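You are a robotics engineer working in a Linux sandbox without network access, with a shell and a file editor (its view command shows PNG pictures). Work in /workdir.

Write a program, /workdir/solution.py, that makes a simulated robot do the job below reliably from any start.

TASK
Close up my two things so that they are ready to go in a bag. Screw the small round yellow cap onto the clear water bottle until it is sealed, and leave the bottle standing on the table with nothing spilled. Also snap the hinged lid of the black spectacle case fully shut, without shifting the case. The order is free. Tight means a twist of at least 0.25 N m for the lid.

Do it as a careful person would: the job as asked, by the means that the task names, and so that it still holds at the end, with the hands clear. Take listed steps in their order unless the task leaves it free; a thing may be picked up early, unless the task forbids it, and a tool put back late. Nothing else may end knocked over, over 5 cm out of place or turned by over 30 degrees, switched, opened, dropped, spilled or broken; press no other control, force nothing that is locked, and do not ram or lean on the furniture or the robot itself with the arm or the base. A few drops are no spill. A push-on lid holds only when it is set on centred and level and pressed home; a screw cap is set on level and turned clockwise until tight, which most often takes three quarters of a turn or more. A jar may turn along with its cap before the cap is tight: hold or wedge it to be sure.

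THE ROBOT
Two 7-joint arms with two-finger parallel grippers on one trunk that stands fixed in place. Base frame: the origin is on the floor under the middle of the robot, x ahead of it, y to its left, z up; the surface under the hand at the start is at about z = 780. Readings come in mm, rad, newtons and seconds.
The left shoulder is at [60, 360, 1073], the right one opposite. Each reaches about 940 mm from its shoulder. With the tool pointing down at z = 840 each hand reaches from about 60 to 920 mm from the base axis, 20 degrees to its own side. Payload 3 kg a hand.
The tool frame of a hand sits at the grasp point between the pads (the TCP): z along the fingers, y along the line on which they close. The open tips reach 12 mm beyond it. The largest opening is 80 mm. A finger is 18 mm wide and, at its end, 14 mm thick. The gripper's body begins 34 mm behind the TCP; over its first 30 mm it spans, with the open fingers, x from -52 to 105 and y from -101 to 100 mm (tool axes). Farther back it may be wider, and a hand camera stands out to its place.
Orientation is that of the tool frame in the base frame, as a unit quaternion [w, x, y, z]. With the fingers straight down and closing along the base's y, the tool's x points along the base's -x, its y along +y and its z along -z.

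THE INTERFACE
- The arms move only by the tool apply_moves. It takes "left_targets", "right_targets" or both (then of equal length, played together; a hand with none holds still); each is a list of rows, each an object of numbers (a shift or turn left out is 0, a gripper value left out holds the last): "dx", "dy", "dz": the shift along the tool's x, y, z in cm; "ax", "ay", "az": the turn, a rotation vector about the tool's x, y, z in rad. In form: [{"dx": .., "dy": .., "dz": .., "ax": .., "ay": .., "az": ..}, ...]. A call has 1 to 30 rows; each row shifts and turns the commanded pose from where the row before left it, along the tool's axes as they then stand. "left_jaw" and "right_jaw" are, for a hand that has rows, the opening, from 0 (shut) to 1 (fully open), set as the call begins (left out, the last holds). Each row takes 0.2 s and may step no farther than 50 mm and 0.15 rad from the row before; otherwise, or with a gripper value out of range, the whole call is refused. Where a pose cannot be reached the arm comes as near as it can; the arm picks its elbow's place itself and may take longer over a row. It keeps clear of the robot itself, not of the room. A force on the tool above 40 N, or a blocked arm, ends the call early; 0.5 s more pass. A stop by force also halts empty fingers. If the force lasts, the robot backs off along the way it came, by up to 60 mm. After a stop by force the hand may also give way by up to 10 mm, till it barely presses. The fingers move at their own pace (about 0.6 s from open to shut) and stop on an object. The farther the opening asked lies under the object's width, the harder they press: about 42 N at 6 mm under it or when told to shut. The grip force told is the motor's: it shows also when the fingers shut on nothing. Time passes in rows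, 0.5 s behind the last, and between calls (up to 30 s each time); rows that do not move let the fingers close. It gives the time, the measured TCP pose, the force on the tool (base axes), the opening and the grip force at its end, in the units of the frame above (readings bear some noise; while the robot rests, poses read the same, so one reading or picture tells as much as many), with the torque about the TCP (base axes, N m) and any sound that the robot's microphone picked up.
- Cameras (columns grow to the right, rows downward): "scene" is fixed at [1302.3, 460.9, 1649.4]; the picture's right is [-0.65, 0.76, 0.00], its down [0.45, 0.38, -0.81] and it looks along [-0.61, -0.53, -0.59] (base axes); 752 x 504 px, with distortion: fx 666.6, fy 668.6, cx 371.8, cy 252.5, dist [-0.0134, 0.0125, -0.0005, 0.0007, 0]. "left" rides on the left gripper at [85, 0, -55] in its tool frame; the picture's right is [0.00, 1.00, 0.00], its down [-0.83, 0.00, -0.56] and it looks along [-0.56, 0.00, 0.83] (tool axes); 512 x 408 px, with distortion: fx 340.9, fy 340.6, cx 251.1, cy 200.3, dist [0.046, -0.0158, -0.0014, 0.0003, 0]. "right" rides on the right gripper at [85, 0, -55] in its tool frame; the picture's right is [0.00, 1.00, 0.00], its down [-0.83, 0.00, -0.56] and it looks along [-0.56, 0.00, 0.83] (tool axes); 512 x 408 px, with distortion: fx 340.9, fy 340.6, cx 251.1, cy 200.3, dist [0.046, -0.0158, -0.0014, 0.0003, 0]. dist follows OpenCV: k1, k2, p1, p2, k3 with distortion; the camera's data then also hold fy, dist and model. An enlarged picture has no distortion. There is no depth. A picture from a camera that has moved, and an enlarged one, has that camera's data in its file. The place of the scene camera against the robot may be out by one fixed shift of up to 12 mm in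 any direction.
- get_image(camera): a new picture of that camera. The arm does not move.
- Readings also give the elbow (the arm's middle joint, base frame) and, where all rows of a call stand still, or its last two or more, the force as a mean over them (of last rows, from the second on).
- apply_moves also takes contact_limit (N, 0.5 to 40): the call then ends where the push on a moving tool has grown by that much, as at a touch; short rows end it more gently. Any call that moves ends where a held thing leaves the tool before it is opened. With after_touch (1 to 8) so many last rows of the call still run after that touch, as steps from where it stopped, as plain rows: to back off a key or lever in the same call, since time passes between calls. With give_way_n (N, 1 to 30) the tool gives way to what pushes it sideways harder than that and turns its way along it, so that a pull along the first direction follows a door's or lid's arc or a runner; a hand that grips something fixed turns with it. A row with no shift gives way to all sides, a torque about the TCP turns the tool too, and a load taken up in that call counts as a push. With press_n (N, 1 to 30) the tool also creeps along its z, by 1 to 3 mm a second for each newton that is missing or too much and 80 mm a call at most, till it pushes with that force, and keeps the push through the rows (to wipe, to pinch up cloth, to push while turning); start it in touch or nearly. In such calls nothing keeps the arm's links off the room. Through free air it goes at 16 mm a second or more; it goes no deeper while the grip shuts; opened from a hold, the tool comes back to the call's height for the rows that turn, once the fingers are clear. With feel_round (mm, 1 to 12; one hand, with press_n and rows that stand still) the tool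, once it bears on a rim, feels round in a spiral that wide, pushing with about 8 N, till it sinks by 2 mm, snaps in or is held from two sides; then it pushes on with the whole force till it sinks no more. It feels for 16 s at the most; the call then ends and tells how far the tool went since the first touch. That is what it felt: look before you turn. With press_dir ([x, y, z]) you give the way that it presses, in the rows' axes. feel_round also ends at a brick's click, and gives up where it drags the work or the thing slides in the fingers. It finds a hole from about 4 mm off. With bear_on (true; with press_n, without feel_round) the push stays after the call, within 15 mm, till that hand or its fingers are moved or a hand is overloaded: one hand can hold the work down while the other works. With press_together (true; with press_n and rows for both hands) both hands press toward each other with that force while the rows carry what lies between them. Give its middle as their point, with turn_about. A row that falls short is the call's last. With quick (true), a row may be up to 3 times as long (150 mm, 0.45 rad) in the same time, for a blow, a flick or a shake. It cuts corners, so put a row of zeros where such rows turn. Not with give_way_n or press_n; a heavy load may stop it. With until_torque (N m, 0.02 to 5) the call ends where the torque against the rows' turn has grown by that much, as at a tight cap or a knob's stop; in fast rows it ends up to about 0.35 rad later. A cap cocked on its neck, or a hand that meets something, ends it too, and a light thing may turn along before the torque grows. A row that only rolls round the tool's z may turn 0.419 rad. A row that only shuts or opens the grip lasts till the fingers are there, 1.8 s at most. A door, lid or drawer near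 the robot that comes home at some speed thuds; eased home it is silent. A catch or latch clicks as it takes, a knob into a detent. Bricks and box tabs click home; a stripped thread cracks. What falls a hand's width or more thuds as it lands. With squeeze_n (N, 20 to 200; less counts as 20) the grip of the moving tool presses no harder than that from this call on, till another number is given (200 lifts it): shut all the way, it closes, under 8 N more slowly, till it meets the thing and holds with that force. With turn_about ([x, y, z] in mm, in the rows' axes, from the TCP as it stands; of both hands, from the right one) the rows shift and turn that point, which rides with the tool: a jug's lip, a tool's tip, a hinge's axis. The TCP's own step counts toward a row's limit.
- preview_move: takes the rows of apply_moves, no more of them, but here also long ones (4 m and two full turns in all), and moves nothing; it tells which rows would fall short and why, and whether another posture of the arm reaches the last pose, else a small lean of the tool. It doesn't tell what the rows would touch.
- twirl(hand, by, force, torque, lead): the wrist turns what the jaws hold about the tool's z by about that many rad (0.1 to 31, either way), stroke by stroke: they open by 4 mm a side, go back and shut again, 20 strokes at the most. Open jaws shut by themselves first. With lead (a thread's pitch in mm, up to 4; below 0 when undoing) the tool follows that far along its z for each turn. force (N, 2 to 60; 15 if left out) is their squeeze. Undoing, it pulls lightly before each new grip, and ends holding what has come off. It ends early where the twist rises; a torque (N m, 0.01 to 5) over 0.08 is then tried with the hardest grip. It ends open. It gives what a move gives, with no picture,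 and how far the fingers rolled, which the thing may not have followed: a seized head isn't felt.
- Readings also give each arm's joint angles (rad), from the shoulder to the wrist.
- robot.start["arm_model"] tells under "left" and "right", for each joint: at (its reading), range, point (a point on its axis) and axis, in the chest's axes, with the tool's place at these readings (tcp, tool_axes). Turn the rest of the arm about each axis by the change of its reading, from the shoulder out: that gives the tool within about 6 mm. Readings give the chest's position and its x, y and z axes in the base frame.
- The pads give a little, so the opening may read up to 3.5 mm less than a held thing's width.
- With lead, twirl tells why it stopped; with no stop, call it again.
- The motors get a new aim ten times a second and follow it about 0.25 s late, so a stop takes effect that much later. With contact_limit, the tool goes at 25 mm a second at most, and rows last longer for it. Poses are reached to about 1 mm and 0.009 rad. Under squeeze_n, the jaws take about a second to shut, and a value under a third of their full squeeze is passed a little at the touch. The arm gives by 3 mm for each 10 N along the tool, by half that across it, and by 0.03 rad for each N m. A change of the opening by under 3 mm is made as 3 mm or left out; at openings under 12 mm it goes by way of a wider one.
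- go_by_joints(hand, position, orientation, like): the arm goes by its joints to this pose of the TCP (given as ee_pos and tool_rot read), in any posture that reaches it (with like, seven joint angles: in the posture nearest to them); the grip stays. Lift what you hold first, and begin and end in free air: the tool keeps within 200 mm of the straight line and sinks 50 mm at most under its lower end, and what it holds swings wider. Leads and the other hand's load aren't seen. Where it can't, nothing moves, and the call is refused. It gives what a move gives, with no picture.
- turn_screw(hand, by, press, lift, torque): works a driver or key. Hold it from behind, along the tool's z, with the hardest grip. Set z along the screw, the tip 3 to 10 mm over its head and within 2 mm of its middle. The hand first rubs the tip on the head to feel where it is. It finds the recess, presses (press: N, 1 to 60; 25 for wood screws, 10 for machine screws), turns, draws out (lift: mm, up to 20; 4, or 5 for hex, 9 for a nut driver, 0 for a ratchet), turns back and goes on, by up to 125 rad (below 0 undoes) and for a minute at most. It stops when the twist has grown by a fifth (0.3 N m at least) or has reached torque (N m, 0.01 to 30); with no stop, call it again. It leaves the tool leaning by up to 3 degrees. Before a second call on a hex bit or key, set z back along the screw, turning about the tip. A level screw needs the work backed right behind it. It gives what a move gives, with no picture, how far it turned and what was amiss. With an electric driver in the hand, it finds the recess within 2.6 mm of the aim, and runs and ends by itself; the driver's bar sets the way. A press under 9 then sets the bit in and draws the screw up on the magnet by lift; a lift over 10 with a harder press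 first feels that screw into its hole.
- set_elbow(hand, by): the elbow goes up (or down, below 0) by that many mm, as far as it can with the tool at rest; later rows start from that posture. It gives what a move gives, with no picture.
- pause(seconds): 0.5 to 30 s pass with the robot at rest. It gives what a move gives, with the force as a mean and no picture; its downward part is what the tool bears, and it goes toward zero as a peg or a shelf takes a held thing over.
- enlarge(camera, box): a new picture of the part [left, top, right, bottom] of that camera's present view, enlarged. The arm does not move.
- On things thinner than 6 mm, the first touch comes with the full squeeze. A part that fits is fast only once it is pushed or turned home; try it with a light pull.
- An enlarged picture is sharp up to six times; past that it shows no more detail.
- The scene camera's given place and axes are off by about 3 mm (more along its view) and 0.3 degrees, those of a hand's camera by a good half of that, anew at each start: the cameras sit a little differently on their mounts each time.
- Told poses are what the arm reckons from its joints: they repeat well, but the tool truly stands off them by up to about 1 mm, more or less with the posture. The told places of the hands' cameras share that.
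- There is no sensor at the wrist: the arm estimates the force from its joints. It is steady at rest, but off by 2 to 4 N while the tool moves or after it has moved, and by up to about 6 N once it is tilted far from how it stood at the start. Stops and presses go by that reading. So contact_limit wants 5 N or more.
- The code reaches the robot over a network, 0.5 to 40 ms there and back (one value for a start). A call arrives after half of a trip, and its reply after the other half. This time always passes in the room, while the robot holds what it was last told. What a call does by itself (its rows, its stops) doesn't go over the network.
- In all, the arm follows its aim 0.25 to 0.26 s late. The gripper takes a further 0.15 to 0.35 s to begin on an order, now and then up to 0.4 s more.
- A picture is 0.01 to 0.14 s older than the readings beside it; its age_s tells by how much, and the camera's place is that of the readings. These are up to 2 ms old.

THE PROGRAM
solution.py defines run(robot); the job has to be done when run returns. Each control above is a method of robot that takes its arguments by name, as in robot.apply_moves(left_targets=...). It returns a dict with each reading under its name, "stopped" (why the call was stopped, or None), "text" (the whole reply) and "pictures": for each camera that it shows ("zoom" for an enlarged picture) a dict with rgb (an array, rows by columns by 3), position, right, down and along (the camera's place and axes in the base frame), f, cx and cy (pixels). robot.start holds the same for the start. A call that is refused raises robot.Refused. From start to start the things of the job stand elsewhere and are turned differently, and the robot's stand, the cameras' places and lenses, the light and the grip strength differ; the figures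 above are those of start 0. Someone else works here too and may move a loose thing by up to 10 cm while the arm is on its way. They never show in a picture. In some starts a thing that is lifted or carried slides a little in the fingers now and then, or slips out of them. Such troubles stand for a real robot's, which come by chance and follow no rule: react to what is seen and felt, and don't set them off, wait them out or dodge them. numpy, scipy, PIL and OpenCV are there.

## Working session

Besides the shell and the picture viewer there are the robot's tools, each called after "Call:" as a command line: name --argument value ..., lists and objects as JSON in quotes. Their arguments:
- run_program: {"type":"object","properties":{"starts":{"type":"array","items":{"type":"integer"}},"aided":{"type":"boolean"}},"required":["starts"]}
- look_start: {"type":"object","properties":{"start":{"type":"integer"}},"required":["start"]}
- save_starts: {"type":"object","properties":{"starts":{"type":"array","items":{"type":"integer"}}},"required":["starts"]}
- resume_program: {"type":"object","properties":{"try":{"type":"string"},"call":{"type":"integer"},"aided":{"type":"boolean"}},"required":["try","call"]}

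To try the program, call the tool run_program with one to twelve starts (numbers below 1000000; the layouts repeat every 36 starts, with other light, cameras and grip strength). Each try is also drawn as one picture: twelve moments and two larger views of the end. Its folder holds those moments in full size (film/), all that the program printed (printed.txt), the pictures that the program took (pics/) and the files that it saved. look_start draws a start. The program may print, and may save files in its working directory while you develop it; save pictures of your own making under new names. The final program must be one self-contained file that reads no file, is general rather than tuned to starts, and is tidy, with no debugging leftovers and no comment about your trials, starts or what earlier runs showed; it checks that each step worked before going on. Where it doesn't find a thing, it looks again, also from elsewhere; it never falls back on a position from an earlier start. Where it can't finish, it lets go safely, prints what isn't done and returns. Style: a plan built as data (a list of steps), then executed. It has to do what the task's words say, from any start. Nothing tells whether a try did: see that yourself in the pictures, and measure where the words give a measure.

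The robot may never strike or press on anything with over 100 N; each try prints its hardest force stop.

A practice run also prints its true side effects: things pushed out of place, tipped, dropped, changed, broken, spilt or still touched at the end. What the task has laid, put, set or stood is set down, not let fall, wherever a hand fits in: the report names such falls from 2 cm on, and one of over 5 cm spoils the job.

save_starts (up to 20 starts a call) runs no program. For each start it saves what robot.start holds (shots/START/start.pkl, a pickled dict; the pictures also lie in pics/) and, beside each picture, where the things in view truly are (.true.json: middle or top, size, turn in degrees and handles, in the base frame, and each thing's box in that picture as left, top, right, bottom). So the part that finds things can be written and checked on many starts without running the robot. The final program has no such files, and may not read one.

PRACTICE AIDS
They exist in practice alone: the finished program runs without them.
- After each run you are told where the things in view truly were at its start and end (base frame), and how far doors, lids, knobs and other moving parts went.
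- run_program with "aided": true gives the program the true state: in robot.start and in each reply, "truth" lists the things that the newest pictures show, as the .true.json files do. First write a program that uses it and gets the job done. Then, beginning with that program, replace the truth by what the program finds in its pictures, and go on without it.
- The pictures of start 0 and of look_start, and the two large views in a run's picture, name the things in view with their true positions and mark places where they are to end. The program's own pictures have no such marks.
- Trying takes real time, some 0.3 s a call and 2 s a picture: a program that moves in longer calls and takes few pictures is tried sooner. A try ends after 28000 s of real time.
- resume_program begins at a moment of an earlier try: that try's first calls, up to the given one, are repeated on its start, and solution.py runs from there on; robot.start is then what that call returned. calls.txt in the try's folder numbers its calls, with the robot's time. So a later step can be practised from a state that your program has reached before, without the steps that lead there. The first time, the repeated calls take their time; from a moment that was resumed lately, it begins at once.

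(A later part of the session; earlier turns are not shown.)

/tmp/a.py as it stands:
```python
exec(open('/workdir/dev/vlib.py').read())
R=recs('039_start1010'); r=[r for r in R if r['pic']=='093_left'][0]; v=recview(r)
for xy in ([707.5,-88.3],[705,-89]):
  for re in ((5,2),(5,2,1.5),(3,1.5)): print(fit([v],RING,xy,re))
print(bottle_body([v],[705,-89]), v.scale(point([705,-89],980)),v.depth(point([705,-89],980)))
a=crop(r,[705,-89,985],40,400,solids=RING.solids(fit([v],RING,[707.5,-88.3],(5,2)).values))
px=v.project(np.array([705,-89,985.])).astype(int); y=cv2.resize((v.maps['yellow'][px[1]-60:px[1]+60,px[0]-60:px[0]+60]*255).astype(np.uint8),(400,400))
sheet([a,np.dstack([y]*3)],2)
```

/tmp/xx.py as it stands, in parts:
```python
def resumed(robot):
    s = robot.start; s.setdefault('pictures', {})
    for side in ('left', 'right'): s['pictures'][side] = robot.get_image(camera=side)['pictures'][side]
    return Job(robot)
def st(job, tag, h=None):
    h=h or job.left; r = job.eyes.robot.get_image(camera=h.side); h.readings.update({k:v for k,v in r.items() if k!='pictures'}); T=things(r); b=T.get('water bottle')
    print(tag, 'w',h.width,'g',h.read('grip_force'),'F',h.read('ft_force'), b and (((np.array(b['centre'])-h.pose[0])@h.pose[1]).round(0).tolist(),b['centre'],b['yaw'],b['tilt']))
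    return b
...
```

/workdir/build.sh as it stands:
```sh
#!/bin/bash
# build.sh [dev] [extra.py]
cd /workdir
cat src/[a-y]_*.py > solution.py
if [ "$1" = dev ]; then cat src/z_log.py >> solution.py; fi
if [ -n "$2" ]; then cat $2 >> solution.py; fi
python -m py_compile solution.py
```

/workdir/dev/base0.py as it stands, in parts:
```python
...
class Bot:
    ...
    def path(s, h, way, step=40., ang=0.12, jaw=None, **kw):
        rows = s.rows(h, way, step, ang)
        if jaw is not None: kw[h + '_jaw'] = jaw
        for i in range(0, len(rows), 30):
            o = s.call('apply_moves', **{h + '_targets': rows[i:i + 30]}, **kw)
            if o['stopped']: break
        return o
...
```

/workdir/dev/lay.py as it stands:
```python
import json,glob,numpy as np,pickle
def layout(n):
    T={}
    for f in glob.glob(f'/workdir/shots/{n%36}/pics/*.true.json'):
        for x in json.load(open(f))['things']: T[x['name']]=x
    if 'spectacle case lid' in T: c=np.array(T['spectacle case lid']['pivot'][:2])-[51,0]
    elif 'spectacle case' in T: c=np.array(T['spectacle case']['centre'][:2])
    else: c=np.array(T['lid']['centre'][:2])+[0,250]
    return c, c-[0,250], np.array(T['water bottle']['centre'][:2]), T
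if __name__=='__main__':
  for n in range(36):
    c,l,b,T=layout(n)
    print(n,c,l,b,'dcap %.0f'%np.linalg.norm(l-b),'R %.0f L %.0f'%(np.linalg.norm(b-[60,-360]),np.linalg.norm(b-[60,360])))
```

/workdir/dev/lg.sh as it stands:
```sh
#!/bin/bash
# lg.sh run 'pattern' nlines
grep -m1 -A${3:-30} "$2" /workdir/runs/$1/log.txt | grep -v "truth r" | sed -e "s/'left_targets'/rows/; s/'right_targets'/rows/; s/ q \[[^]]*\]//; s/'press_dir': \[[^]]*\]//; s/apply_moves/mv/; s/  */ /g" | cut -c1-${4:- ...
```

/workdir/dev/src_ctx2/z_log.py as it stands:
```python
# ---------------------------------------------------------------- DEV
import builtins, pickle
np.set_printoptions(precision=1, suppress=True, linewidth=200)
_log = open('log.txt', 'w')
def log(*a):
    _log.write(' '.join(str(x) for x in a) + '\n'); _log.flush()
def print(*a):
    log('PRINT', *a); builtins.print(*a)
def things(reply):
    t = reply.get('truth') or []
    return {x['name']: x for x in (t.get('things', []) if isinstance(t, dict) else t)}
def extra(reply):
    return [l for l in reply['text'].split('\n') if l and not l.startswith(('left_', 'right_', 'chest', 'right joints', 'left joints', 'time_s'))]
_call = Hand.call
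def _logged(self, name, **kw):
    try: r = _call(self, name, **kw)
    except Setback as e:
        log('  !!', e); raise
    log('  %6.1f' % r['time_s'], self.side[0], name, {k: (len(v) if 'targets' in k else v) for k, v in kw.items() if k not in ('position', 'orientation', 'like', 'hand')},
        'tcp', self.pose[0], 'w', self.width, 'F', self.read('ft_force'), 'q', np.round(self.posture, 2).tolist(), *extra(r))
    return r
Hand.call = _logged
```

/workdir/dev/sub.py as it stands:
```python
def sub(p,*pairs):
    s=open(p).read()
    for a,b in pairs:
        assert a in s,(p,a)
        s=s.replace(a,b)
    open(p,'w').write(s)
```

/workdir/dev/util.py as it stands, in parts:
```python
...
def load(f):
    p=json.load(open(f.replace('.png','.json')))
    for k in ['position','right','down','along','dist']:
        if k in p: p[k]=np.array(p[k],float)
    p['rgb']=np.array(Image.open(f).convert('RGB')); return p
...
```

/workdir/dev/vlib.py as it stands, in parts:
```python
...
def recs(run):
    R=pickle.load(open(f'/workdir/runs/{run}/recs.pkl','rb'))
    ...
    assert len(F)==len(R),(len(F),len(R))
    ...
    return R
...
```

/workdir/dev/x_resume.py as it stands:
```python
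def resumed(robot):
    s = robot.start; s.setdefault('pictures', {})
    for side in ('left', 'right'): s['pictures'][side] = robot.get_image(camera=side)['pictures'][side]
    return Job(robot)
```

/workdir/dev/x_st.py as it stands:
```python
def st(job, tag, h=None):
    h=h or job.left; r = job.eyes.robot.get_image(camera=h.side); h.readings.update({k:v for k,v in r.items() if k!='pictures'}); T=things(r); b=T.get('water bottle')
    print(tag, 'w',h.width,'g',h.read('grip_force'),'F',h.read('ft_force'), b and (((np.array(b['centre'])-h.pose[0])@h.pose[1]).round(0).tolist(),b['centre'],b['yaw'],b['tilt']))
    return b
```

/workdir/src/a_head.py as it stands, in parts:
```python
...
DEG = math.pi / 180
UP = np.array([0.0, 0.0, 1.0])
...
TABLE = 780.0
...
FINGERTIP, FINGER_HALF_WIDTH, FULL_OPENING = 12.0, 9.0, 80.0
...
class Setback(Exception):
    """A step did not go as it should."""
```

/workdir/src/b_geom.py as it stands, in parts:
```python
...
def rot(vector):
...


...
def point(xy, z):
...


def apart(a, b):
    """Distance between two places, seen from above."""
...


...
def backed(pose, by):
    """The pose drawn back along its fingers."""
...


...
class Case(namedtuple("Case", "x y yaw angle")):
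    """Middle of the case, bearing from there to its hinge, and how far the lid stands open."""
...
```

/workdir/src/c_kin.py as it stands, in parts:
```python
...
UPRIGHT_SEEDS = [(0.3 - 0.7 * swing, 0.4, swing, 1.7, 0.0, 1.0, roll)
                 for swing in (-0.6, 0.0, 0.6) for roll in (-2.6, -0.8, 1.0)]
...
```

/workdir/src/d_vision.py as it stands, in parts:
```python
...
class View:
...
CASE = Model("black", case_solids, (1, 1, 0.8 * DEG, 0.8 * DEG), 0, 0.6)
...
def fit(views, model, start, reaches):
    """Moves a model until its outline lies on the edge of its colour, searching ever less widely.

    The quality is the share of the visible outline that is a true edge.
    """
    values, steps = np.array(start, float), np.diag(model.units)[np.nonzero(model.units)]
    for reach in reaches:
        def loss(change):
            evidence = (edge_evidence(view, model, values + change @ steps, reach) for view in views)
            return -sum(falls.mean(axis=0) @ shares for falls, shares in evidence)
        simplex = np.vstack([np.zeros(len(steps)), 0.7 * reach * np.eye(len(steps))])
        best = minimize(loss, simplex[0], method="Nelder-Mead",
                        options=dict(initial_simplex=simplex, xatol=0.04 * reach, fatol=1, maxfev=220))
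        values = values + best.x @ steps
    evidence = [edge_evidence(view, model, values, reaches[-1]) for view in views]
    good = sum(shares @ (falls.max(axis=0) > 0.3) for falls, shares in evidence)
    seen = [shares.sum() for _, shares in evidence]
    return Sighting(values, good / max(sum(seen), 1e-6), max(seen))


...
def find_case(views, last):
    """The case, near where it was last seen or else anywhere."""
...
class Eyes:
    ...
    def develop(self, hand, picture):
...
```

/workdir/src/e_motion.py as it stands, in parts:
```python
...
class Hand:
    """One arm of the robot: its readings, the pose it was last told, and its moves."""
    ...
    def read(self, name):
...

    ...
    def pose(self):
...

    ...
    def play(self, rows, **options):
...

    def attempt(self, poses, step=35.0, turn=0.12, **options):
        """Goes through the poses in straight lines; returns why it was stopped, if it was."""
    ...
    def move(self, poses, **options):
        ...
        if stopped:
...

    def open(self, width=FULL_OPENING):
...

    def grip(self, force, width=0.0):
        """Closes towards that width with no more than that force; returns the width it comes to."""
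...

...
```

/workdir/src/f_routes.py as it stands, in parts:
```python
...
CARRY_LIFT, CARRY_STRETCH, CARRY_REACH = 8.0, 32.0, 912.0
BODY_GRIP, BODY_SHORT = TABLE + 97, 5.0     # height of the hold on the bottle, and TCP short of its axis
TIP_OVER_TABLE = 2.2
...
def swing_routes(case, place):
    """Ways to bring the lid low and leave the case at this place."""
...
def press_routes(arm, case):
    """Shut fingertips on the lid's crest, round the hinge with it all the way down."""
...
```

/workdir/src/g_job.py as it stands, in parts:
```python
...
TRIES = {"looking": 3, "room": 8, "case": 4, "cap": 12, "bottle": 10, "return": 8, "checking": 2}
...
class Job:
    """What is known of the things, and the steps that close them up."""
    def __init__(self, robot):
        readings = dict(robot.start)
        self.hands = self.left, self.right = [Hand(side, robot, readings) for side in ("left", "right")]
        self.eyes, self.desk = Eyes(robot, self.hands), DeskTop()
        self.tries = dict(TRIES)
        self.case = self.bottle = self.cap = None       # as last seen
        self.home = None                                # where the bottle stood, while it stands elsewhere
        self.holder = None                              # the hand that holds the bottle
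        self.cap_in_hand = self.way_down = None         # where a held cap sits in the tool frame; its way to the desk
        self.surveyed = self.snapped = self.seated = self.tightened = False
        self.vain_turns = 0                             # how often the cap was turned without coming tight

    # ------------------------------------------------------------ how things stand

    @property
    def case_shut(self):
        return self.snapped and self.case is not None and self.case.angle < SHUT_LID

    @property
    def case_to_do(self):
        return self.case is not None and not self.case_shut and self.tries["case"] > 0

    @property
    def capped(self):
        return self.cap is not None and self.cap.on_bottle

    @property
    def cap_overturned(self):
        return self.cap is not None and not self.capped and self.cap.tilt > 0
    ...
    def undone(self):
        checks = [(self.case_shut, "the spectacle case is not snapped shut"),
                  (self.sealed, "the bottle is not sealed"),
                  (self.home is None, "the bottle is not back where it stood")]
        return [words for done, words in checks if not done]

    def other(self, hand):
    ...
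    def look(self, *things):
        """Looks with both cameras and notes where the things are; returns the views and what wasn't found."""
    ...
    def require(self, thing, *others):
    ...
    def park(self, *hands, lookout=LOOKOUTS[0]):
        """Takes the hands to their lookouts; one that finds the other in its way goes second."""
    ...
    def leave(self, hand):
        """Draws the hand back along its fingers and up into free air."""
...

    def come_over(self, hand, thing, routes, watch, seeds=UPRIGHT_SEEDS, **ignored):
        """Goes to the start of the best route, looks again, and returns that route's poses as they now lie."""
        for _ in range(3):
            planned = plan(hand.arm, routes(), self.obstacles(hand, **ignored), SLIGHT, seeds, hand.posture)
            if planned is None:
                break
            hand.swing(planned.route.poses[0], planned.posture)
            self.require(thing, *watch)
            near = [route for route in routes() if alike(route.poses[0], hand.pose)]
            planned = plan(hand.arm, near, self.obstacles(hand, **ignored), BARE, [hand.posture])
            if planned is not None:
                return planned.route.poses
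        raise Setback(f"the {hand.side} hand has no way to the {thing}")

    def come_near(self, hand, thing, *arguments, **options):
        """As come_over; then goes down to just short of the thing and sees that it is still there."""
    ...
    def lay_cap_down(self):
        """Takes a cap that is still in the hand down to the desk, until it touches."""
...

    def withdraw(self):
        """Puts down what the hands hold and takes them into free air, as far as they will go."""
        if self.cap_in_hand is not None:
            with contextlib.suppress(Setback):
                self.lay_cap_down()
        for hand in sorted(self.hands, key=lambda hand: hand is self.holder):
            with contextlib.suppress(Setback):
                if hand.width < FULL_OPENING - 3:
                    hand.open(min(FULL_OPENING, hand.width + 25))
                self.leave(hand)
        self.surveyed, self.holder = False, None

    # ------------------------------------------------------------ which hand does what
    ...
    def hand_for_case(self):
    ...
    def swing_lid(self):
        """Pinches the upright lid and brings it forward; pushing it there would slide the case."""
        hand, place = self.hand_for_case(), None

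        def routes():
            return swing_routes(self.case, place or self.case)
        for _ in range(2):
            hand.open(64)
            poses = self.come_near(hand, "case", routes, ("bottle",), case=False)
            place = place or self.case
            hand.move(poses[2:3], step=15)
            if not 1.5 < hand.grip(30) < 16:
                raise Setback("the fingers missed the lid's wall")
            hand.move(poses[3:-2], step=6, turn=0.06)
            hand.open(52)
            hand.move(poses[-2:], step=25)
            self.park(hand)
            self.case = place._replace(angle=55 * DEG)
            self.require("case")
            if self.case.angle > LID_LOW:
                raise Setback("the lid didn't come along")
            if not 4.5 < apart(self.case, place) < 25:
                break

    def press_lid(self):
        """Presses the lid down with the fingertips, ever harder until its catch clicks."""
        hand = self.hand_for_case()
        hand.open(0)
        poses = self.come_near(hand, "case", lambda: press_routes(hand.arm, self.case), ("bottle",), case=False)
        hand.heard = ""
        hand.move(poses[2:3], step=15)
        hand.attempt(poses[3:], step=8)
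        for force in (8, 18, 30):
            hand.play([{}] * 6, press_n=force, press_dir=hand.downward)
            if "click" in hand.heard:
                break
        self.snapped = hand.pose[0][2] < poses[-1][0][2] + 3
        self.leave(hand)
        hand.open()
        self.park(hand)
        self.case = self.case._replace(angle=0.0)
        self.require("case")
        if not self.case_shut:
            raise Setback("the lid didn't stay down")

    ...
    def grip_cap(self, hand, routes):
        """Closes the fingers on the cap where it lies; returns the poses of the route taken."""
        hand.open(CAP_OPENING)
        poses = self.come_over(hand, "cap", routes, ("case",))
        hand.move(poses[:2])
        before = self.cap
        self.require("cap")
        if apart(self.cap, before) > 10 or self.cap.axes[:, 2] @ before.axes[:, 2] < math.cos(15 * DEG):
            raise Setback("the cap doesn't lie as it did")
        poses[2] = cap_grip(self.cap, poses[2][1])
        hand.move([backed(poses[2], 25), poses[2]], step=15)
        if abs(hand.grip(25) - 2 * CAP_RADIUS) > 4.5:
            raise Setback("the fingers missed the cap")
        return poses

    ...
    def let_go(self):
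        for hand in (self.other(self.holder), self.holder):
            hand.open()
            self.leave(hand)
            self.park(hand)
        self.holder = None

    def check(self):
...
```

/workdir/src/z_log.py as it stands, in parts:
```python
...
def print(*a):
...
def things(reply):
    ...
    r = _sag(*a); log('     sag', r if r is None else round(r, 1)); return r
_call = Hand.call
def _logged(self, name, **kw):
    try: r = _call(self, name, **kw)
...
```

View /tmp/m.png

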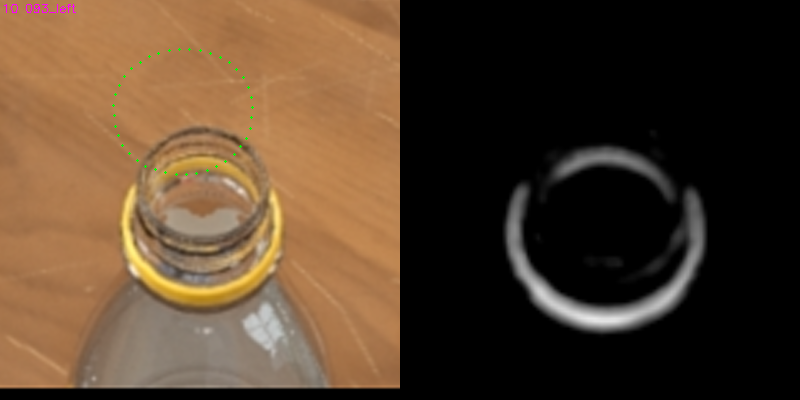

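```bash
cd /workdir; python3 - <<'E'
import sys; sys.path.insert(0,'/workdir/dev')
from sub import sub
sub('src/d_vision.py',
('''        simplex = np.vstack([np.zeros(len(steps)), 0.7 * reach * np.eye(len(steps))])
''','''        spans = [np.arange(-3, 4) * reach / 2 if i < 2 and reach == reaches[0] else [0.0] for i in range(len(steps))]
        first = min(map(np.array, itertools.product(*spans)), key=lambda change: loss(change) + change @ change / 2e3)
        simplex = first + np.vstack([np.zeros(len(steps)), 0.5 * reach * np.eye(len(steps))])
'''))
sub('src/f_routes.py',('BODY_GRIP, BODY_SHORT = TABLE + 97, 5.0     # height of the hold on the bottle, and TCP short of its axis',
'''BODY_GRIP = TABLE + 97                      # height of the hold on the bottle
BODY_SHORT = 8.5                            # the TCP stays short of its axis, so that it can't wedge behind the pads'''))
sub('src/g_job.py',
('''    def come_over(self, hand, thing, routes, watch, seeds=UPRIGHT_SEEDS, **ignored):''','''    def come_over(self, hand, thing, routes, watch, seeds=UPRIGHT_SEEDS, in_sight=True, **ignored):'''),
('''            self.require(thing, *watch)
            near =''','''            (self.require if in_sight else self.look)(thing, *watch)
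            near ='''),
('''routes, ("case",))
        hand.move(poses[:2])''','''routes, ("case",), in_sight=False)
        hand.move(poses[:2])'''))
E
python3 /tmp/a.py; python3 dev/sm.py 039 1 | grep -E "^(1015|1009)" | grep -o "\[('.*"
cat > /tmp/x.py <<'E'
def run(robot):
    job=resumed(robot); L,R=job.hands; st(job,'start')
    R.grip(60); st(job,'capper grips'); p=L.pose; c=R.pose[0]
    for a in (4,8,12,16):
        T=rot(-a*DEG*UP); L.move([(c+T@(p[0]-c),T@p[1])],step=3,turn=0.03); st(job,'turn %d'%a); print('   RT',R.read('torque').round(2).tolist())
    R.open(52); L.open(); st(job,'open'); L.move([backed(L.aim,15)],step=5); st(job,'back')
E
cat dev/x_resume.py dev/x_st.py /tmp/x.py > /tmp/xx.py; ./build.sh dev /tmp/xx.py
```

```text
Sighting(values=array([703.5, -90.1]), quality=np.float64(0.789977850547342), seen=np.float64(0.9999999999902947))
Sighting(values=array([703.7, -90.2]), quality=np.float64(0.8564564336958613), seen=np.float64(0.9999999999902858))
Sighting(values=array([703.6, -90.2]), quality=np.float64(0.8564576453760219), seen=np.float64(0.9999999999902881))
Sighting(values=array([703.5, -90.2]), quality=np.float64(0.7899808823031071), seen=np.float64(0.9999999999902935))
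Sighting(values=array([703.7, -90.1]), quality=np.float64(0.8292374799790614), seen=np.float64(0.9999999999902869))
Sighting(values=array([703.6, -90.2]), quality=np.float64(0.8292370357891424), seen=np.float64(0.999999999990289))
0.0 1.787665582407165 190.69562190763003
[('bring the', [4.0, 1.0], -91.0), ('snap the ', [0.0, 1.0], -91.0)]
[('bring the', [-10.0, 1.0], -92.0), ('snap the ', [-2.0, 1.0], -90.0)]
```

Call:
resume_program --try "039_start1016" --call 125 --aided true

```text
start 1016: the program ran to its end; ended at 167 s after 18 calls; force stops 0; side effects: water was pushed out of place; water is still touched; water/cap is still touched; picture: runs/043_start1016/film.png
truly, at the start (base frame, mm): water bottle middle [942.0, 115.0, 886.0], turned -141.0 degrees; spectacle case lid middle [815.0, 258.0, 848.0], turned to 100.0 degrees (shut 0.0, open 100.0); lid middle [740.0, 8.0, 786.0], turned -90.0 degrees
truly, at the end (base frame, mm): water bottle middle [635.0, 114.0, 887.0], turned -161.0 degrees; spectacle case lid middle [741.0, 257.0, 817.0], turned to -0.0 degrees (shut 0.0, open 100.0); lid middle [637.0, 114.0, 990.0], turned 5.0 degrees; spectacle case middle [741.0, 257.0, 790.0], turned -90.0 degrees; left table drawer middle [798.0, 395.0, 657.0], slid to 0.0 (shut 0.0, open 330.0); poetry book cover middle [980.0, 317.0, 811.0], turned to -0.0 degrees (shut 0.0, open 180.0); book middle [980.0, 312.0, 795.0], turned -90.0 degrees
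truly, parts that move: spectacle case lid turns from 0 (shut) to 100 (open) degrees: 100 at the start, -0 to 100 on the way, -0 at the end; left table drawer slides from 0 (shut) to 330 (open) mm: 0 at the start, 0 to 0 on the way, 0 at the end; poetry book cover turns from 0 (shut) to 180 (open) degrees: -0 at the start, -0 to -0 on the way, -0 at the end
start w 62.0 g 20.6 F [-1.5  2.1 -2.5] ([10.0, -1.0, -3.0], [645.0, 104.0, 887.0], -145.0, 0)
capper grips w 62.0 g 21.4 F [-1.2  0.8 -2.6] ([10.0, -1.0, -3.0], [645.0, 104.0, 887.0], -145.0, 0)
turn 4 w 62.0 g 21.2 F [-1.3 -0.9 -1.8] ([9.0, -1.0, -2.0], [646.0, 104.0, 887.0], -147.0, 0)
   RT [-0.14, 0.11, -0.32]
turn 8 w 62.0 g 21.2 F [-3.5  1.2 -0.9] ([9.0, -1.0, -2.0], [646.0, 104.0, 887.0], -152.0, 0)
   RT [-0.03, 0.2, -0.22]
turn 12 w 62.0 g 21.1 F [-2.1 -0.8 -2.8] ([9.0, -1.0, -2.0], [646.0, 104.0, 887.0], -156.0, 0)
   RT [-0.12, 0.26, -0.17]
turn 16 w 62.4 g 21.7 F [-2.6 -1.8 -0.3] ([9.0, -1.0, -2.0], [646.0, 104.0, 887.0], -160.0, 0)
   RT [-0.09, -0.01, -0.12]
open w 76.9 g 0.1 F [-1.9  0.4 -2.8] ([9.0, -9.0, -3.0], [647.0, 112.0, 887.0], -160.0, 0)
back w 77.2 g 0.0 F [ 4.7 -0.8 -3.3] ([9.0, -8.0, -2.0], [636.0, 114.0, 887.0], -161.0, 1)
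```

```bash
cd /workdir; cat > /tmp/x.py <<'E'
def run(robot):
    job=resumed(robot); L,R=job.hands; st(job,'start')
    R.grip(60); L.open(); st(job,'open'); p=L.pose
    for k,(dz,dy) in enumerate(((-8,3),(0,5),(-8,7),(0,9))):
        s=L.attempt([(p[0]+[0,dy,dz],p[1])],step=2); st(job,'slide %d %s'%(k,s))
    R.open(52); st(job,'R open'); L.move([(p[0]+[0,4,0],p[1])],step=2); L.move([backed(L.aim,15)],step=5); st(job,'back')
E
cat dev/x_resume.py dev/x_st.py /tmp/x.py > /tmp/xx.py; ./build.sh dev /tmp/xx.py
```

```text
(no output)
```

Call:
resume_program --try "039_start1016" --call 125 --aided true

```text
start 1016: the program ran to its end; ended at 174 s after 19 calls; force stops 0; side effects: water was pushed out of place; water is still touched; picture: runs/044_start1016/film.png
truly, at the start (base frame, mm): water bottle middle [942.0, 115.0, 886.0], turned -141.0 degrees; spectacle case lid middle [815.0, 258.0, 848.0], turned to 100.0 degrees (shut 0.0, open 100.0); lid middle [740.0, 8.0, 786.0], turned -90.0 degrees
truly, at the end (base frame, mm): water bottle middle [630.0, 112.0, 887.0], turned -145.0 degrees; spectacle case lid middle [741.0, 257.0, 817.0], turned to -0.0 degrees (shut 0.0, open 100.0); lid middle [630.0, 111.0, 990.0], turned 6.0 degrees; spectacle case middle [741.0, 257.0, 790.0], turned -90.0 degrees; left table drawer middle [798.0, 395.0, 657.0], slid to 0.0 (shut 0.0, open 330.0); poetry book cover middle [980.0, 317.0, 811.0], turned to -0.0 degrees (shut 0.0, open 180.0); book middle [980.0, 312.0, 795.0], turned -90.0 degrees
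truly, parts that move: spectacle case lid turns from 0 (shut) to 100 (open) degrees: 100 at the start, -0 to 100 on the way, -0 at the end; left table drawer slides from 0 (shut) to 330 (open) mm: 0 at the start, 0 to 0 on the way, 0 at the end; poetry book cover turns from 0 (shut) to 180 (open) degrees: -0 at the start, -0 to -0 on the way, -0 at the end
start w 62.0 g 20.6 F [-1.5  2.1 -2.5] ([10.0, -1.0, -3.0], [645.0, 104.0, 887.0], -145.0, 0)
open w 75.2 g 0.1 F [-1.2 -5.2 -1.8] ([9.0, -7.0, -2.0], [645.0, 107.0, 887.0], -145.0, 1)
slide 0 None w 75.9 g 0.1 F [-5.7 -2.6 14.9] ([9.0, -8.0, -2.0], [645.0, 107.0, 887.0], -145.0, 1)
slide 1 None w 76.2 g 0.1 F [-1.4 -5.5 -2.5] ([9.0, -8.0, -3.0], [644.0, 109.0, 887.0], -145.0, 1)
slide 2 None w 76.6 g 0.0 F [-6.3 -7.7 15.5] ([9.0, -8.0, -3.0], [644.0, 109.0, 887.0], -145.0, 1)
slide 3 None w 76.6 g 0.0 F [ -1.2 -10.2  -1.2] ([8.0, -8.0, -2.0], [644.0, 111.0, 887.0], -145.0, 2)
R open w 77.9 g 0.0 F [-1.2 -0.5 -2.7] ([9.0, -8.0, -2.0], [645.0, 117.0, 887.0], -145.0, 1)
back w 79.2 g 0.1 F [-0.2  0.3 -2.7] ([9.0, -9.0, -2.0], [630.0, 112.0, 887.0], -145.0, 1)
```

```bash
cd /workdir; cat > dev/cs.py <<'E'
exec(open('/workdir/dev/vlib.py').read())
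import re
for d in sorted((d for a in sys.argv[1:] for d in glob.glob(f'/workdir/runs/{a}_start*')),key=lambda d:int(d.split('start')[-1])):
    n=int(d.split('start')[-1]); c=layout(n%36)[0]; R=pickle.load(open(d+'/recs.pkl','rb')); o=[]
    S=[r for r in R if r['step'].startswith('snap') and r['name']=='get_image']
    if len(S)<6: continue
    t=S[3]['truth']; L=t['spectacle case lid']; ang=L['now']
    h=min(S[3]['hands'].values(),key=lambda h:h[0][0][2]); Rm=h[0][1]
    pre=np.array(t['spectacle case']['centre'][:2])-c[:2] if any('spectacle case' in r['fresh'] for r in S[:4]) else np.array([np.nan]*2)
    post=np.array(S[5]['truth']['spectacle case lid']['centre'][:2])-c[:2]
    log=open(d+'/log.txt').read(); est=re.search(r'STEP snap.*?case \[([^\]]*)\]',log,re.S).group(1); est=np.array(est.split(),float)
    sw=[r for r in R if r['step'].startswith('bring the lid') and r['name']=='get_image']; hs=min(sw[3]['hands'].values(),key=lambda h:h[0][0][2])
    print(n,'L%d'%(n%36),'case',c[:2],'swings',len(sw)//6,'lean %.0f'%(math.asin(hs[0][1][0,2])/DEG),'pre',pre,'ang %.0f'%ang,'est err',est[:2]-c[:2]-pre,'%.0f'%(est[3]-ang),'tool z',Rm[:,2].round(2).tolist(),'y',Rm[:,1].round(1),'post',post)
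E
python3 dev/cs.py 038 039 028 022; dev/lg.sh 039_start1015 "STEP snap" 16 170 | grep -v -E "LOOK|truth"
```

```text
STEP snap the lid shut
 77.2 l mv {rows: 1, 'left_jaw': 0.0} tcp [ 449.8 275.3 1300.2] w 0.0 g 25.5 F [-0.3 -0.4 0.1]
 80.0 l go_by_joints {} tcp [ 812.5 263.2 1068.4] w 0.0 g 25.7 F [-0.6 0. 0.3]
 81.8 l mv {rows: 5} tcp [812.7 261. 959.3] w 0.0 g 25.5 F [-0.6 0.4 -1.2]
 83.2 l mv {rows: 4} tcp [820.9 260.5 905. ] w 0.0 g 25.8 F [-0.9 0. -0.8]
 88.4 l mv {rows: 23} tcp [748.3 261.7 836.2] w 0.0 g 25.4 F [-1. 0.8 1.5] heard: click
 90.1 l mv {rows: 6, 'press_n': 8, } tcp [748.9 261.6 836.2] w 0.0 g 25.5 F [-3.6 1.3 7.3]
 92.4 l mv {rows: 8} tcp [ 741. 263. 1063.8] w 0.0 g 25.4 F [-1.5 1. 0.3]
 93.7 l mv {rows: 1, 'left_jaw': 1.0} tcp [ 741.1 262.8 1063.6] w 80.0 g 0.0 F [-1.6 1.3 0.2]
 95.9 l go_by_joints {} tcp [ 449.5 275.4 1299.4] w 80.0 g 0.0 F [-0.6 -0.1 -0.3]Traceback (most recent call last):
  File "/workdir/dev/cs.py", line 4, in <module>
    n=int(d.split('start')[-1]); c=layout(n%36)[0]; R=pickle.load(open(d+'/recs.pkl','rb')); o=[]
                                                                  ~~~~^^^^^^^^^^^^^^^^^^^^
FileNotFoundError: [Errno 2] No such file or directory: '/workdir/runs/022_start1/recs.pkl'
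```

```bash
cd /workdir; python3 dev/cs.py 038 039 028 2>&1 | tail -14; grep -A3 "STEP bring the lid" runs/039_start1015/log.txt | cut -c1-150;  grep -A40 "STEP snap" runs/039_start1015/log.txt | grep -E "truth l|LOOK" | head -6 | cut -c1-200
```

```text
Traceback (most recent call last):
  File "/workdir/dev/cs.py", line 11, in <module>
    log=open(d+'/log.txt').read(); est=re.search(r'STEP snap.*?case \[([^\]]*)\]',log,re.S).group(1); est=np.array(est.split(),float)
                                                                                                          ~~~~~~~~^^^^^^^^^^^^^^^^^^^
ValueError: could not convert string to float: '[692.0,'
STEP bring the lid forward
    56.3 l apply_moves {'left_targets': 1, 'left_jaw': 0.8} tcp [ 449.8  275.1 1300. ] w 63.8 g 0.0 F [ 0.3  0.2 -0.5] q [0.23, -0.57, -0.03, 2.08, 0.
    59.9 l go_by_joints {} tcp [ 856.6  259.2 1068.4] w 63.8 g 0.1 F [-1.4  0.4 -0.6] q [0.11, 0.8, 0.03, 0.92, -0.05, 1.22, -1.44]
     truth l B [[718.0, -127.0, 886.0], 179.0, 0] cap [[790.0, 11.0, 786.0], -90.0, 0] case [[790.0, 261.0, 790.0], -90.0, 0] L [[865.0, 261.0, 848.0]
     truth l B [[718.0, -127.0, 886.0], 179.0, 0] cap [[790.0, 11.0, 786.0], -90.0, 0] case [[788.0, 262.0, 790.0], -90.0, 0] L [[823.0, 261.0, 852.0], 55.2]
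  LOOK ('case', 'bottle') missing [] case [789.5 261.4  -1.3  55.6] bottle [ 719.2 -126.3] cap [789.5  10.9 786.5   0.    0. ] cpu 0.1
     truth l B [[718.0, -127.0, 886.0], 179.0, 0] cap [[790.0, 11.0, 786.0], -90.0, 0] case [[788.0, 262.0, 790.0], -90.0, 0] L [[823.0, 261.0, 852.0], 55.2]
  LOOK ('case',) missing [] case [789.7 261.3  -0.5  55.3] bottle [ 719.2 -126.3] cap [789.5  10.9 786.5   0.    0. ] cpu 0.1
     truth l B [[718.0, -127.0, 886.0], 179.0, 0] L [[780.0, 262.0, 817.0], -0.0]
  LOOK ('case',) missing [] case [780.1 265.   -2.2  -0.7] bottle [ 719.2 -126.3] cap [789.5  10.9 786.5   0.    0. ] cpu 0.1
```

```bash
cd /workdir; sed -i "s/STEP snap.\*?case \\\\\[/STEP snap.*?LOOK.*?case \\\\[/" dev/cs.py; python3 dev/cs.py 038 039 2>&1 | tail -14; python3 dev/cs.py 028 2>&1 | tail -4 | cut -c1-200
```

```text
1008 L0 case [690.  44.] swings 1 lean 5 pre [2. 0.] ang 54 est err [-0.1  1.1] 0 tool z [0.0, 0.0, -1.0] y [1. 0. 0.] post [ 3. -1.]
1009 L1 case [791. 200.] swings 1 lean 15 pre [0. 1.] ang 55 est err [ 1.8 -0.1] 1 tool z [0.14, -0.03, -0.99] y [ 0.2  1.  -0. ] post [4. 1.]
1010 L2 case [690. 283.] swings 1 lean -1 pre [2. 1.] ang 54 est err [ 0.  -0.7] 1 tool z [0.0, 0.0, -1.0] y [ 1. -0.  0.] post [4. 1.]
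1013 L5 case [690. 299.] swings 1 lean -2 pre [-2.  0.] ang 54 est err [-1.7 -2.9] 0 tool z [0.0, 0.0, -1.0] y [ 1. -0.  0.] post [ 0. -1.]
1015 L7 case [790. 261.] swings 1 lean 11 pre [-2.  1.] ang 55 est err [ 1.5 -0.6] 0 tool z [0.14, -0.02, -0.99] y [0.1 1.  0. ] post [-10.   1.]
1016 L8 case [740. 258.] swings 1 lean 1 pre [0. 0.] ang 54 est err [ 0.  -1.9] 0 tool z [0.01, 0.0, -1.0] y [ 1. -0.  0.] post [ 1. -1.]
1025 L17 case [790. 220.] swings 1 lean 14 pre [-1.  0.] ang 55 est err [ 0.7 -1. ] 0 tool z [0.14, -0.03, -0.99] y [ 0.2  1.  -0. ] post [4. 0.]
1028 L20 case [690. 314.] swings 2 lean -2 pre [-1. -1.] ang 53 est err [-1.8 -2.2] -0 tool z [0.0, 0.0, -1.0] y [ 1. -0. -0.] post [ 1. -1.]
1033 L25 case [690. 306.] swings 1 lean -2 pre [3. 1.] ang 54 est err [ 0.7 -0.3] 1 tool z [0.0, 0.0, -1.0] y [ 1. -0. -0.] post [5. 1.]
```

```bash
cd /workdir; grep -E "^[0-9]+ (7[5-9]|8[0-3])\." runs/039_start1015/calls.txt | tr '\n' ';'; cat > dev/x_press.py <<'E'
def run(robot):
    job=resumed(robot); L,R=job.hands; job.require('case'); c0=job.case; print(np.array(c0))
    L.open(0)
    poses = job.come_near(L, "case", lambda: press_routes(L.arm, job.case), (), case=False)
    L.move(poses[2:3], step=15); o=[]
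    for p in poses[3:]:
        L.attempt([p], step=8); r=job.eyes.robot.get_image(camera='left'); T=things(r); lid=T.get('spectacle case lid'); c=T.get('spectacle case')
        f=fit([job.eyes.develop(L,r['pictures']['left'])],CASE,Case(*(c['centre'][:2] if c else c0[:2]),0,lid['now']*DEG),(5,2))
        print('tip',(L.pose[0]+12*L.pose[1][:,2])[::2],c and (c['centre'],c['tilt']),lid['centre'][::2],lid['now'],'| fit',f.values/[1,1,DEG,DEG],'%.2f %.2f'%(f.quality,f.seen))
E
cat dev/x_resume.py dev/x_press.py > /tmp/xx.py; ./build.sh dev /tmp/xx.py
```

```text
64 75.4 s go_by_joints;65 75.5 s get_image;66 75.5 s get_image;67 77.2 s apply_moves;68 80.0 s go_by_joints;69 80.0 s get_image;70 80.1 s get_image;71 80.1 s enlarge;72 81.8 s apply_moves;73 81.8 s get_image;74 81.8 s get_image;75 83.2 s apply_moves;
```

Call:
resume_program --try "039_start1015" --call 66 --aided true

```text
start 1015: the program ran to its end; ended at 97 s after 38 calls; force stops 0; side effects: none; picture: runs/045_start1015/film.png
truly, at the start (base frame, mm): water bottle middle [790.0, 130.0, 886.0], turned -178.0 degrees; spectacle case lid middle [865.0, 261.0, 848.0], turned to 100.0 degrees (shut 0.0, open 100.0)
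truly, at the end (base frame, mm): water bottle middle [718.0, -127.0, 886.0], turned 179.0 degrees; spectacle case lid middle [792.0, 261.0, 817.0], turned to -0.0 degrees (shut 0.0, open 100.0); spectacle case middle [792.0, 261.0, 790.0], turned -91.0 degrees; left table drawer middle [848.0, 345.0, 657.0], slid to 0.0 (shut 0.0, open 330.0); lid middle [790.0, 11.0, 786.0], turned -90.0 degrees; poetry book cover middle [1030.0, 266.0, 811.0], turned to -0.0 degrees (shut 0.0, open 180.0); book middle [1030.0, 262.0, 795.0], turned -90.0 degrees; dust cloth middle [1057.0, 522.0, 781.0], its own corners [[900.0, 669.0, 781.0], [909.0, 387.0, 783.0], [1196.0, 386.0, 781.0], [1188.0, 669.0, 781.0]], 100% lying open; book label middle [1182.0, 250.0, 780.0], turned -90.0 degrees
truly, parts that move: spectacle case lid turns from 0 (shut) to 100 (open) degrees: 100 at the start, -0 to 100 on the way, -0 at the end; poetry book cover turns from 0 (shut) to 180 (open) degrees: -0 at the start, -0 to -0 on the way, -0 at the end; left table drawer slides from 0 (shut) to 330 (open) mm: 0 at the start, 0 to 0 on the way, 0 at the end; middle table drawer slides from 0 (shut) to 330 (open) mm: 0 at the start, 0 to 0 on the way, 0 at the end; kitchen scale tare button slides from 0 (shut) to 2 (open) mm: -0 at the start, -0 to -0 on the way, -0 at the end
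[789.  262.1  -0.    1. ]
tip [813.6 890.9] ([789.0, 262.0, 791.0], 0) [823.0, 852.0] 54.9 | fit [789.2 261.4  -0.6  55.8] 0.87 0.74
tip [806.5 888.2] ([789.0, 262.0, 790.0], 0) [819.0, 850.0] 50.9 | fit [788.7 261.2  -0.5  52. ] 0.88 0.78
tip [799.5 884.5] ([789.0, 262.0, 790.0], 0) [816.0, 849.0] 46.2 | fit [788.3 261.6  -0.5  47.6] 0.87 0.86
tip [792.2 880.6] ([789.0, 261.0, 790.0], 0) [813.0, 847.0] 41.8 | fit [788.6 261.   -0.5  42.6] 0.97 0.93
tip [785.8 875.3] ([789.0, 262.0, 790.0], 0) [809.0, 844.0] 36.7 | fit [788.5 261.   -0.6  37.7] 0.99 0.92
tip [779.9 871.1] ([790.0, 262.0, 790.0], 0) [807.0, 842.0] 33.3 | fit [788.5 261.1  -0.5  34.2] 1.00 0.91
tip [773.7 865.4] ([790.0, 262.0, 790.0], 0) [803.0, 839.0] 28.2 | fit [788.9 261.   -0.4  29.3] 0.98 0.90
tip [768.2 859.1] ([790.0, 261.0, 790.0], 0) [801.0, 836.0] 23.5 | fit [789.8 260.8  -0.6  24.4] 0.94 0.90
tip [763.7 852.5] ([790.0, 261.0, 790.0], 0) [798.0, 832.0] 18.8 | fit [789.5 260.8  -0.9  20. ] 0.95 0.88
tip [759.4 846.1] ([791.0, 261.0, 790.0], 0) [796.0, 829.0] 14.4 | fit [790.2 260.4  -1.   16.2] 0.89 0.87
tip [756. 839.] ([791.0, 261.0, 790.0], 0) [794.0, 825.0] 9.7 | fit [790.5 260.3  -1.5  11.8] 0.87 0.85
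tip [753. 832.] ([791.0, 261.0, 790.0], 0) [793.0, 822.0] 5.1 | fit [791.2 260.7  -0.6   7.6] 0.94 0.82
tip [750.3 823.7] ([792.0, 261.0, 790.0], 0) [792.0, 817.0] -0.0 | fit [791.4 260.6  -1.1   2.4] 1.00 0.80
```

```bash
cd /workdir; cat > /tmp/x.py <<'E'
def run(robot):
    job=resumed(robot); L,R=job.hands
    def s(tag):
        T=things(job.eyes.robot.get_image(camera='left')); print(tag,L.pose[0],T['spectacle case lid']['centre'],T['spectacle case lid']['now'])
    s('after arc')
    L.play([{}] * 6, press_n=8, press_dir=L.downward); s('pressed')
    L.move([backed(L.pose,10)]); s('10 back')
E
cat dev/x_resume.py /tmp/x.py > /tmp/xx.py; ./build.sh dev /tmp/xx.py; sed -n 76,77p runs/039_start1015/calls.txt
```

```text
76 88.4 s apply_moves
77 90.1 s apply_moves
```

Call:
resume_program --try "039_start1015" --call 76 --aided true

```text
start 1015: the program ran to its end; ended at 91 s after 7 calls; force stops 0; side effects: none; picture: runs/046_start1015/film.png
truly, at the start (base frame, mm): water bottle middle [790.0, 130.0, 886.0], turned -178.0 degrees; spectacle case lid middle [865.0, 261.0, 848.0], turned to 100.0 degrees (shut 0.0, open 100.0)
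truly, at the end (base frame, mm): water bottle middle [718.0, -127.0, 886.0], turned 179.0 degrees; spectacle case lid middle [780.0, 262.0, 817.0], turned to -0.0 degrees (shut 0.0, open 100.0); spectacle case middle [780.0, 262.0, 790.0], turned -92.0 degrees; left table drawer middle [848.0, 345.0, 657.0], slid to 0.0 (shut 0.0, open 330.0); lid middle [790.0, 11.0, 786.0], turned -90.0 degrees; poetry book cover middle [1030.0, 266.0, 811.0], turned to -0.0 degrees (shut 0.0, open 180.0); book middle [1030.0, 262.0, 795.0], turned -90.0 degrees; dust cloth middle [1057.0, 522.0, 781.0], its own corners [[900.0, 669.0, 781.0], [909.0, 387.0, 783.0], [1196.0, 386.0, 781.0], [1188.0, 669.0, 781.0]], 100% lying open; book label middle [1182.0, 250.0, 780.0], turned -90.0 degrees
truly, parts that move: spectacle case lid turns from 0 (shut) to 100 (open) degrees: 100 at the start, -0 to 100 on the way, -0 at the end; poetry book cover turns from 0 (shut) to 180 (open) degrees: -0 at the start, -0 to -0 on the way, -0 at the end; left table drawer slides from 0 (shut) to 330 (open) mm: 0 at the start, 0 to 0 on the way, 0 at the end
after arc [748.2 261.6 836.1] [780.0, 262.0, 817.0] -0.0
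pressed [748.6 261.6 836. ] [780.0, 262.0, 817.0] -0.0
10 back [747.6 261.8 841.8] [780.0, 262.0, 817.0] -0.0
```

```bash
cd /workdir; python3 - <<'E'
import sys; sys.path.insert(0,'/workdir/dev')
from sub import sub
sub('src/g_job.py',
('''        self.home = None                                # where the bottle stood, while it stands elsewhere
''','''        self.home = None                                # where the bottle stood, while it stands elsewhere
        self.case_home = None                           # where the case lay before it was touched
'''),
('''                  (self.home is None, "the bottle is not back where it stood")]''','''                  (self.home is None, "the bottle is not back where it stood"),
                  (self.holder is None, "a hand is still at the bottle")]'''),
('''    def withdraw(self):
        """Puts down what the hands hold and takes them into free air, as far as they will go."""
        if self.cap_in_hand is not None:
            with contextlib.suppress(Setback):
                self.lay_cap_down()
        for hand in sorted(self.hands, key=lambda hand: hand is self.holder):
            with contextlib.suppress(Setback):
                if hand.width < FULL_OPENING - 3:
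                    hand.open(min(FULL_OPENING, hand.width + 25))
                self.leave(hand)
        self.surveyed, self.holder = False, None
''','''    def release(self, hand):
        """Opens the hand and takes it away. One that the bottle clings to must stay, or it would drag that along."""
        hand.open(min(FULL_OPENING, hand.width + 30))
        if hand is self.holder:
            if hand.width < FULL_OPENING - 1.7:
                self.tries = dict.fromkeys(TRIES, 0)
                raise Setback("the bottle clings to the fingers")
            self.holder = None
        self.leave(hand)

    def withdraw(self):
        """Puts down what the hands hold and takes them into free air, as far as they will go."""
        if self.cap_in_hand is not None:
            with contextlib.suppress(Setback):
                self.lay_cap_down()
        for hand in sorted(self.hands, key=lambda hand: hand is self.holder):
            with contextlib.suppress(Setback):
                self.release(hand)
        self.surveyed = False
'''),
('''        hand, place = self.hand_for_case(), None

        def routes():
            return swing_routes(self.case, place or self.case)
        for _ in range(2):
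            hand.open(64)
            poses = self.come_near(hand, "case", routes, ("bottle",), case=False)
            place = place or self.case
''','''        hand = self.hand_for_case()
        for _ in range(2):
            hand.open(64)
            poses = self.come_near(hand, "case", lambda: swing_routes(self.case, self.case_place), ("bottle",), case=False)
            self.case_home = self.case_place
'''),
('''            self.case = place._replace(angle=55 * DEG)
''','''            self.case = self.case_home._replace(angle=55 * DEG)
'''),
('''            if not 4.5 < apart(self.case, place) < 25:
''','''            if apart(self.case, self.case_place) < 6:
'''),
('''    @property
    def capped(self):''','''    @property
    def case_place(self):
        """Where the case is to stay: where it first lay, unless someone has moved it."""
        return self.case_home if self.case_home and apart(self.case, self.case_home) < 25 else self.case

    @property
    def capped(self):'''),
('''        hand.heard = ""
        hand.move(poses[2:3], step=15)
        hand.attempt(poses[3:], step=8)
        for force in (8, 18, 30):
            hand.play([{}] * 6, press_n=force, press_dir=hand.downward)
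            if "click" in hand.heard:
                break
        self.snapped = hand.pose[0][2] < poses[-1][0][2] + 3
''','''        hand.heard, self.case_home = "", self.case_place
        hand.move(poses[2:3], step=15)
        arc, steer = poses[3:], np.zeros(3)
        stages = list(zip(arc, np.linspace(self.case.angle + 6 * DEG, 0, len(arc) + 1)[1:]))
        for part in (stages[:4], stages[4:7], stages[7:10], stages[10:]):
            steer = np.clip(steer - self.case_drift(hand, self.case.angle), -8, 8)
            hand.attempt([(p + steer, R) for (p, R), _ in part], step=5)
            self.case = self.case._replace(angle=part[-1][1])
        for force in (8, 18, 30):
            hand.play([{}] * 6, press_n=force, press_dir=hand.downward)
            if "click" in hand.heard:
                break
        self.snapped = hand.pose[0][2] < poses[-1][0][2] + 3
        drift = self.case_drift(hand, 0.0)
        if drift.any():
            hand.attempt([(hand.aim[0] - drift, hand.aim[1])], step=1.5, press_n=8, press_dir=hand.downward)
'''),
('''    def press_lid(self):
        """Presses the lid down with the fingertips, ever harder until its catch clicks."""''','''    def case_drift(self, hand, angle):
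        """How far the case under this hand has strayed from its place, if that is worth minding."""
        seen = find_case([self.eyes.look(hand)], self.case._replace(angle=angle)) or self.case_home
        return (point(seen, 0) - point(self.case_home, 0)) * (2.5 < apart(seen, self.case_home) < 25)

    def press_lid(self):
        """Presses the lid down with the fingertips, steering the case by eye, and ever harder until its catch clicks."""'''),
('''        for hand in (self.other(self.holder), self.holder):
            hand.open()
            self.leave(hand)
            self.park(hand)
        self.holder = None
''','''        for hand in (self.other(self.holder), self.holder):
            self.release(hand)
            self.park(hand)
'''),
)
E
python3 - <<'E'
import sys; sys.path.insert(0,'/workdir/dev')
from sub import sub
sub('/workdir/src/g_job.py',
('''        arc, steer = poses[3:], np.zeros(3)
        stages = list(zip(arc, np.linspace(self.case.angle + 6 * DEG, 0, len(arc) + 1)[1:]))
        for part in (stages[:4], stages[4:7], stages[7:10], stages[10:]):
            steer = np.clip(steer - self.case_drift(hand, self.case.angle), -8, 8)
            hand.attempt([(p + steer, R) for (p, R), _ in part], step=5)
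            self.case = self.case._replace(angle=part[-1][1])
''','''        steer = np.zeros(3)
        for first, last, still_open in ((3, 7, 0.77), (7, 10, 0.51), (10, 13, 0.26)):
            hand.attempt([(p + steer, R) for p, R in poses[first:last]], step=5)
            steer = np.clip(steer - self.case_drift(hand, still_open * self.case.angle), -8, 8)
        hand.attempt([(p + steer, R) for p, R in poses[13:]], step=5)
'''))
sub('/workdir/src/z_log.py',('''_call = Hand.call
''','''_drift = Job.case_drift
def _d(*a):
    r = _drift(*a); log('     drift', r[:2]); return r
Job.case_drift = _d
_call = Hand.call
'''))
E
./build.sh dev
```

```text
(no output)
```

Call:
run_program --starts '[1015]' --aided true

```text
start 1015: the program ran to its end; ended at 231 s after 187 calls; force stops 0; side effects: none; picture: runs/047_start1015/film.png
truly, at the start (base frame, mm): water bottle middle [790.0, 130.0, 886.0], turned -178.0 degrees; spectacle case lid middle [865.0, 261.0, 848.0], turned to 100.0 degrees (shut 0.0, open 100.0)
truly, at the end (base frame, mm): water bottle middle [753.0, -141.0, 887.0], turned 142.0 degrees; spectacle case lid middle [790.0, 260.0, 817.0], turned to -0.0 degrees (shut 0.0, open 100.0); lid middle [755.0, -142.0, 991.0], turned -44.0 degrees; kitchen scale tare button middle [944.0, -375.0, 799.0], slid to -0.0 (shut 0.0, open 2.0); kitchen scale middle [1030.0, -320.0, 789.0], turned -90.0 degrees
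truly, parts that move: spectacle case lid turns from 0 (shut) to 100 (open) degrees: 100 at the start, -0 to 100 on the way, -0 at the end; poetry book cover turns from 0 (shut) to 180 (open) degrees: -0 at the start, -0 to -0 on the way, -0 at the end; left table drawer slides from 0 (shut) to 330 (open) mm: 0 at the start, 0 to 0 on the way, 0 at the end; middle table drawer slides from 0 (shut) to 330 (open) mm: 0 at the start, 0 to 0 on the way, 0 at the end; kitchen scale tare button slides from 0 (shut) to 2 (open) mm: -0 at the start, -0 to -0 on the way, -0 at the end
Could not bring the cap: the cap doesn't lie as it did.
Could not screw the cap tight: the cap didn't come down tight.
Could not find the things: the left hand has no way to its lookout.
Could not find the things: the left hand has no way to its lookout.
Could not find the things: the left hand has no way to its lookout.
Not done: the bottle is not sealed; the bottle is not back where it stood.
```

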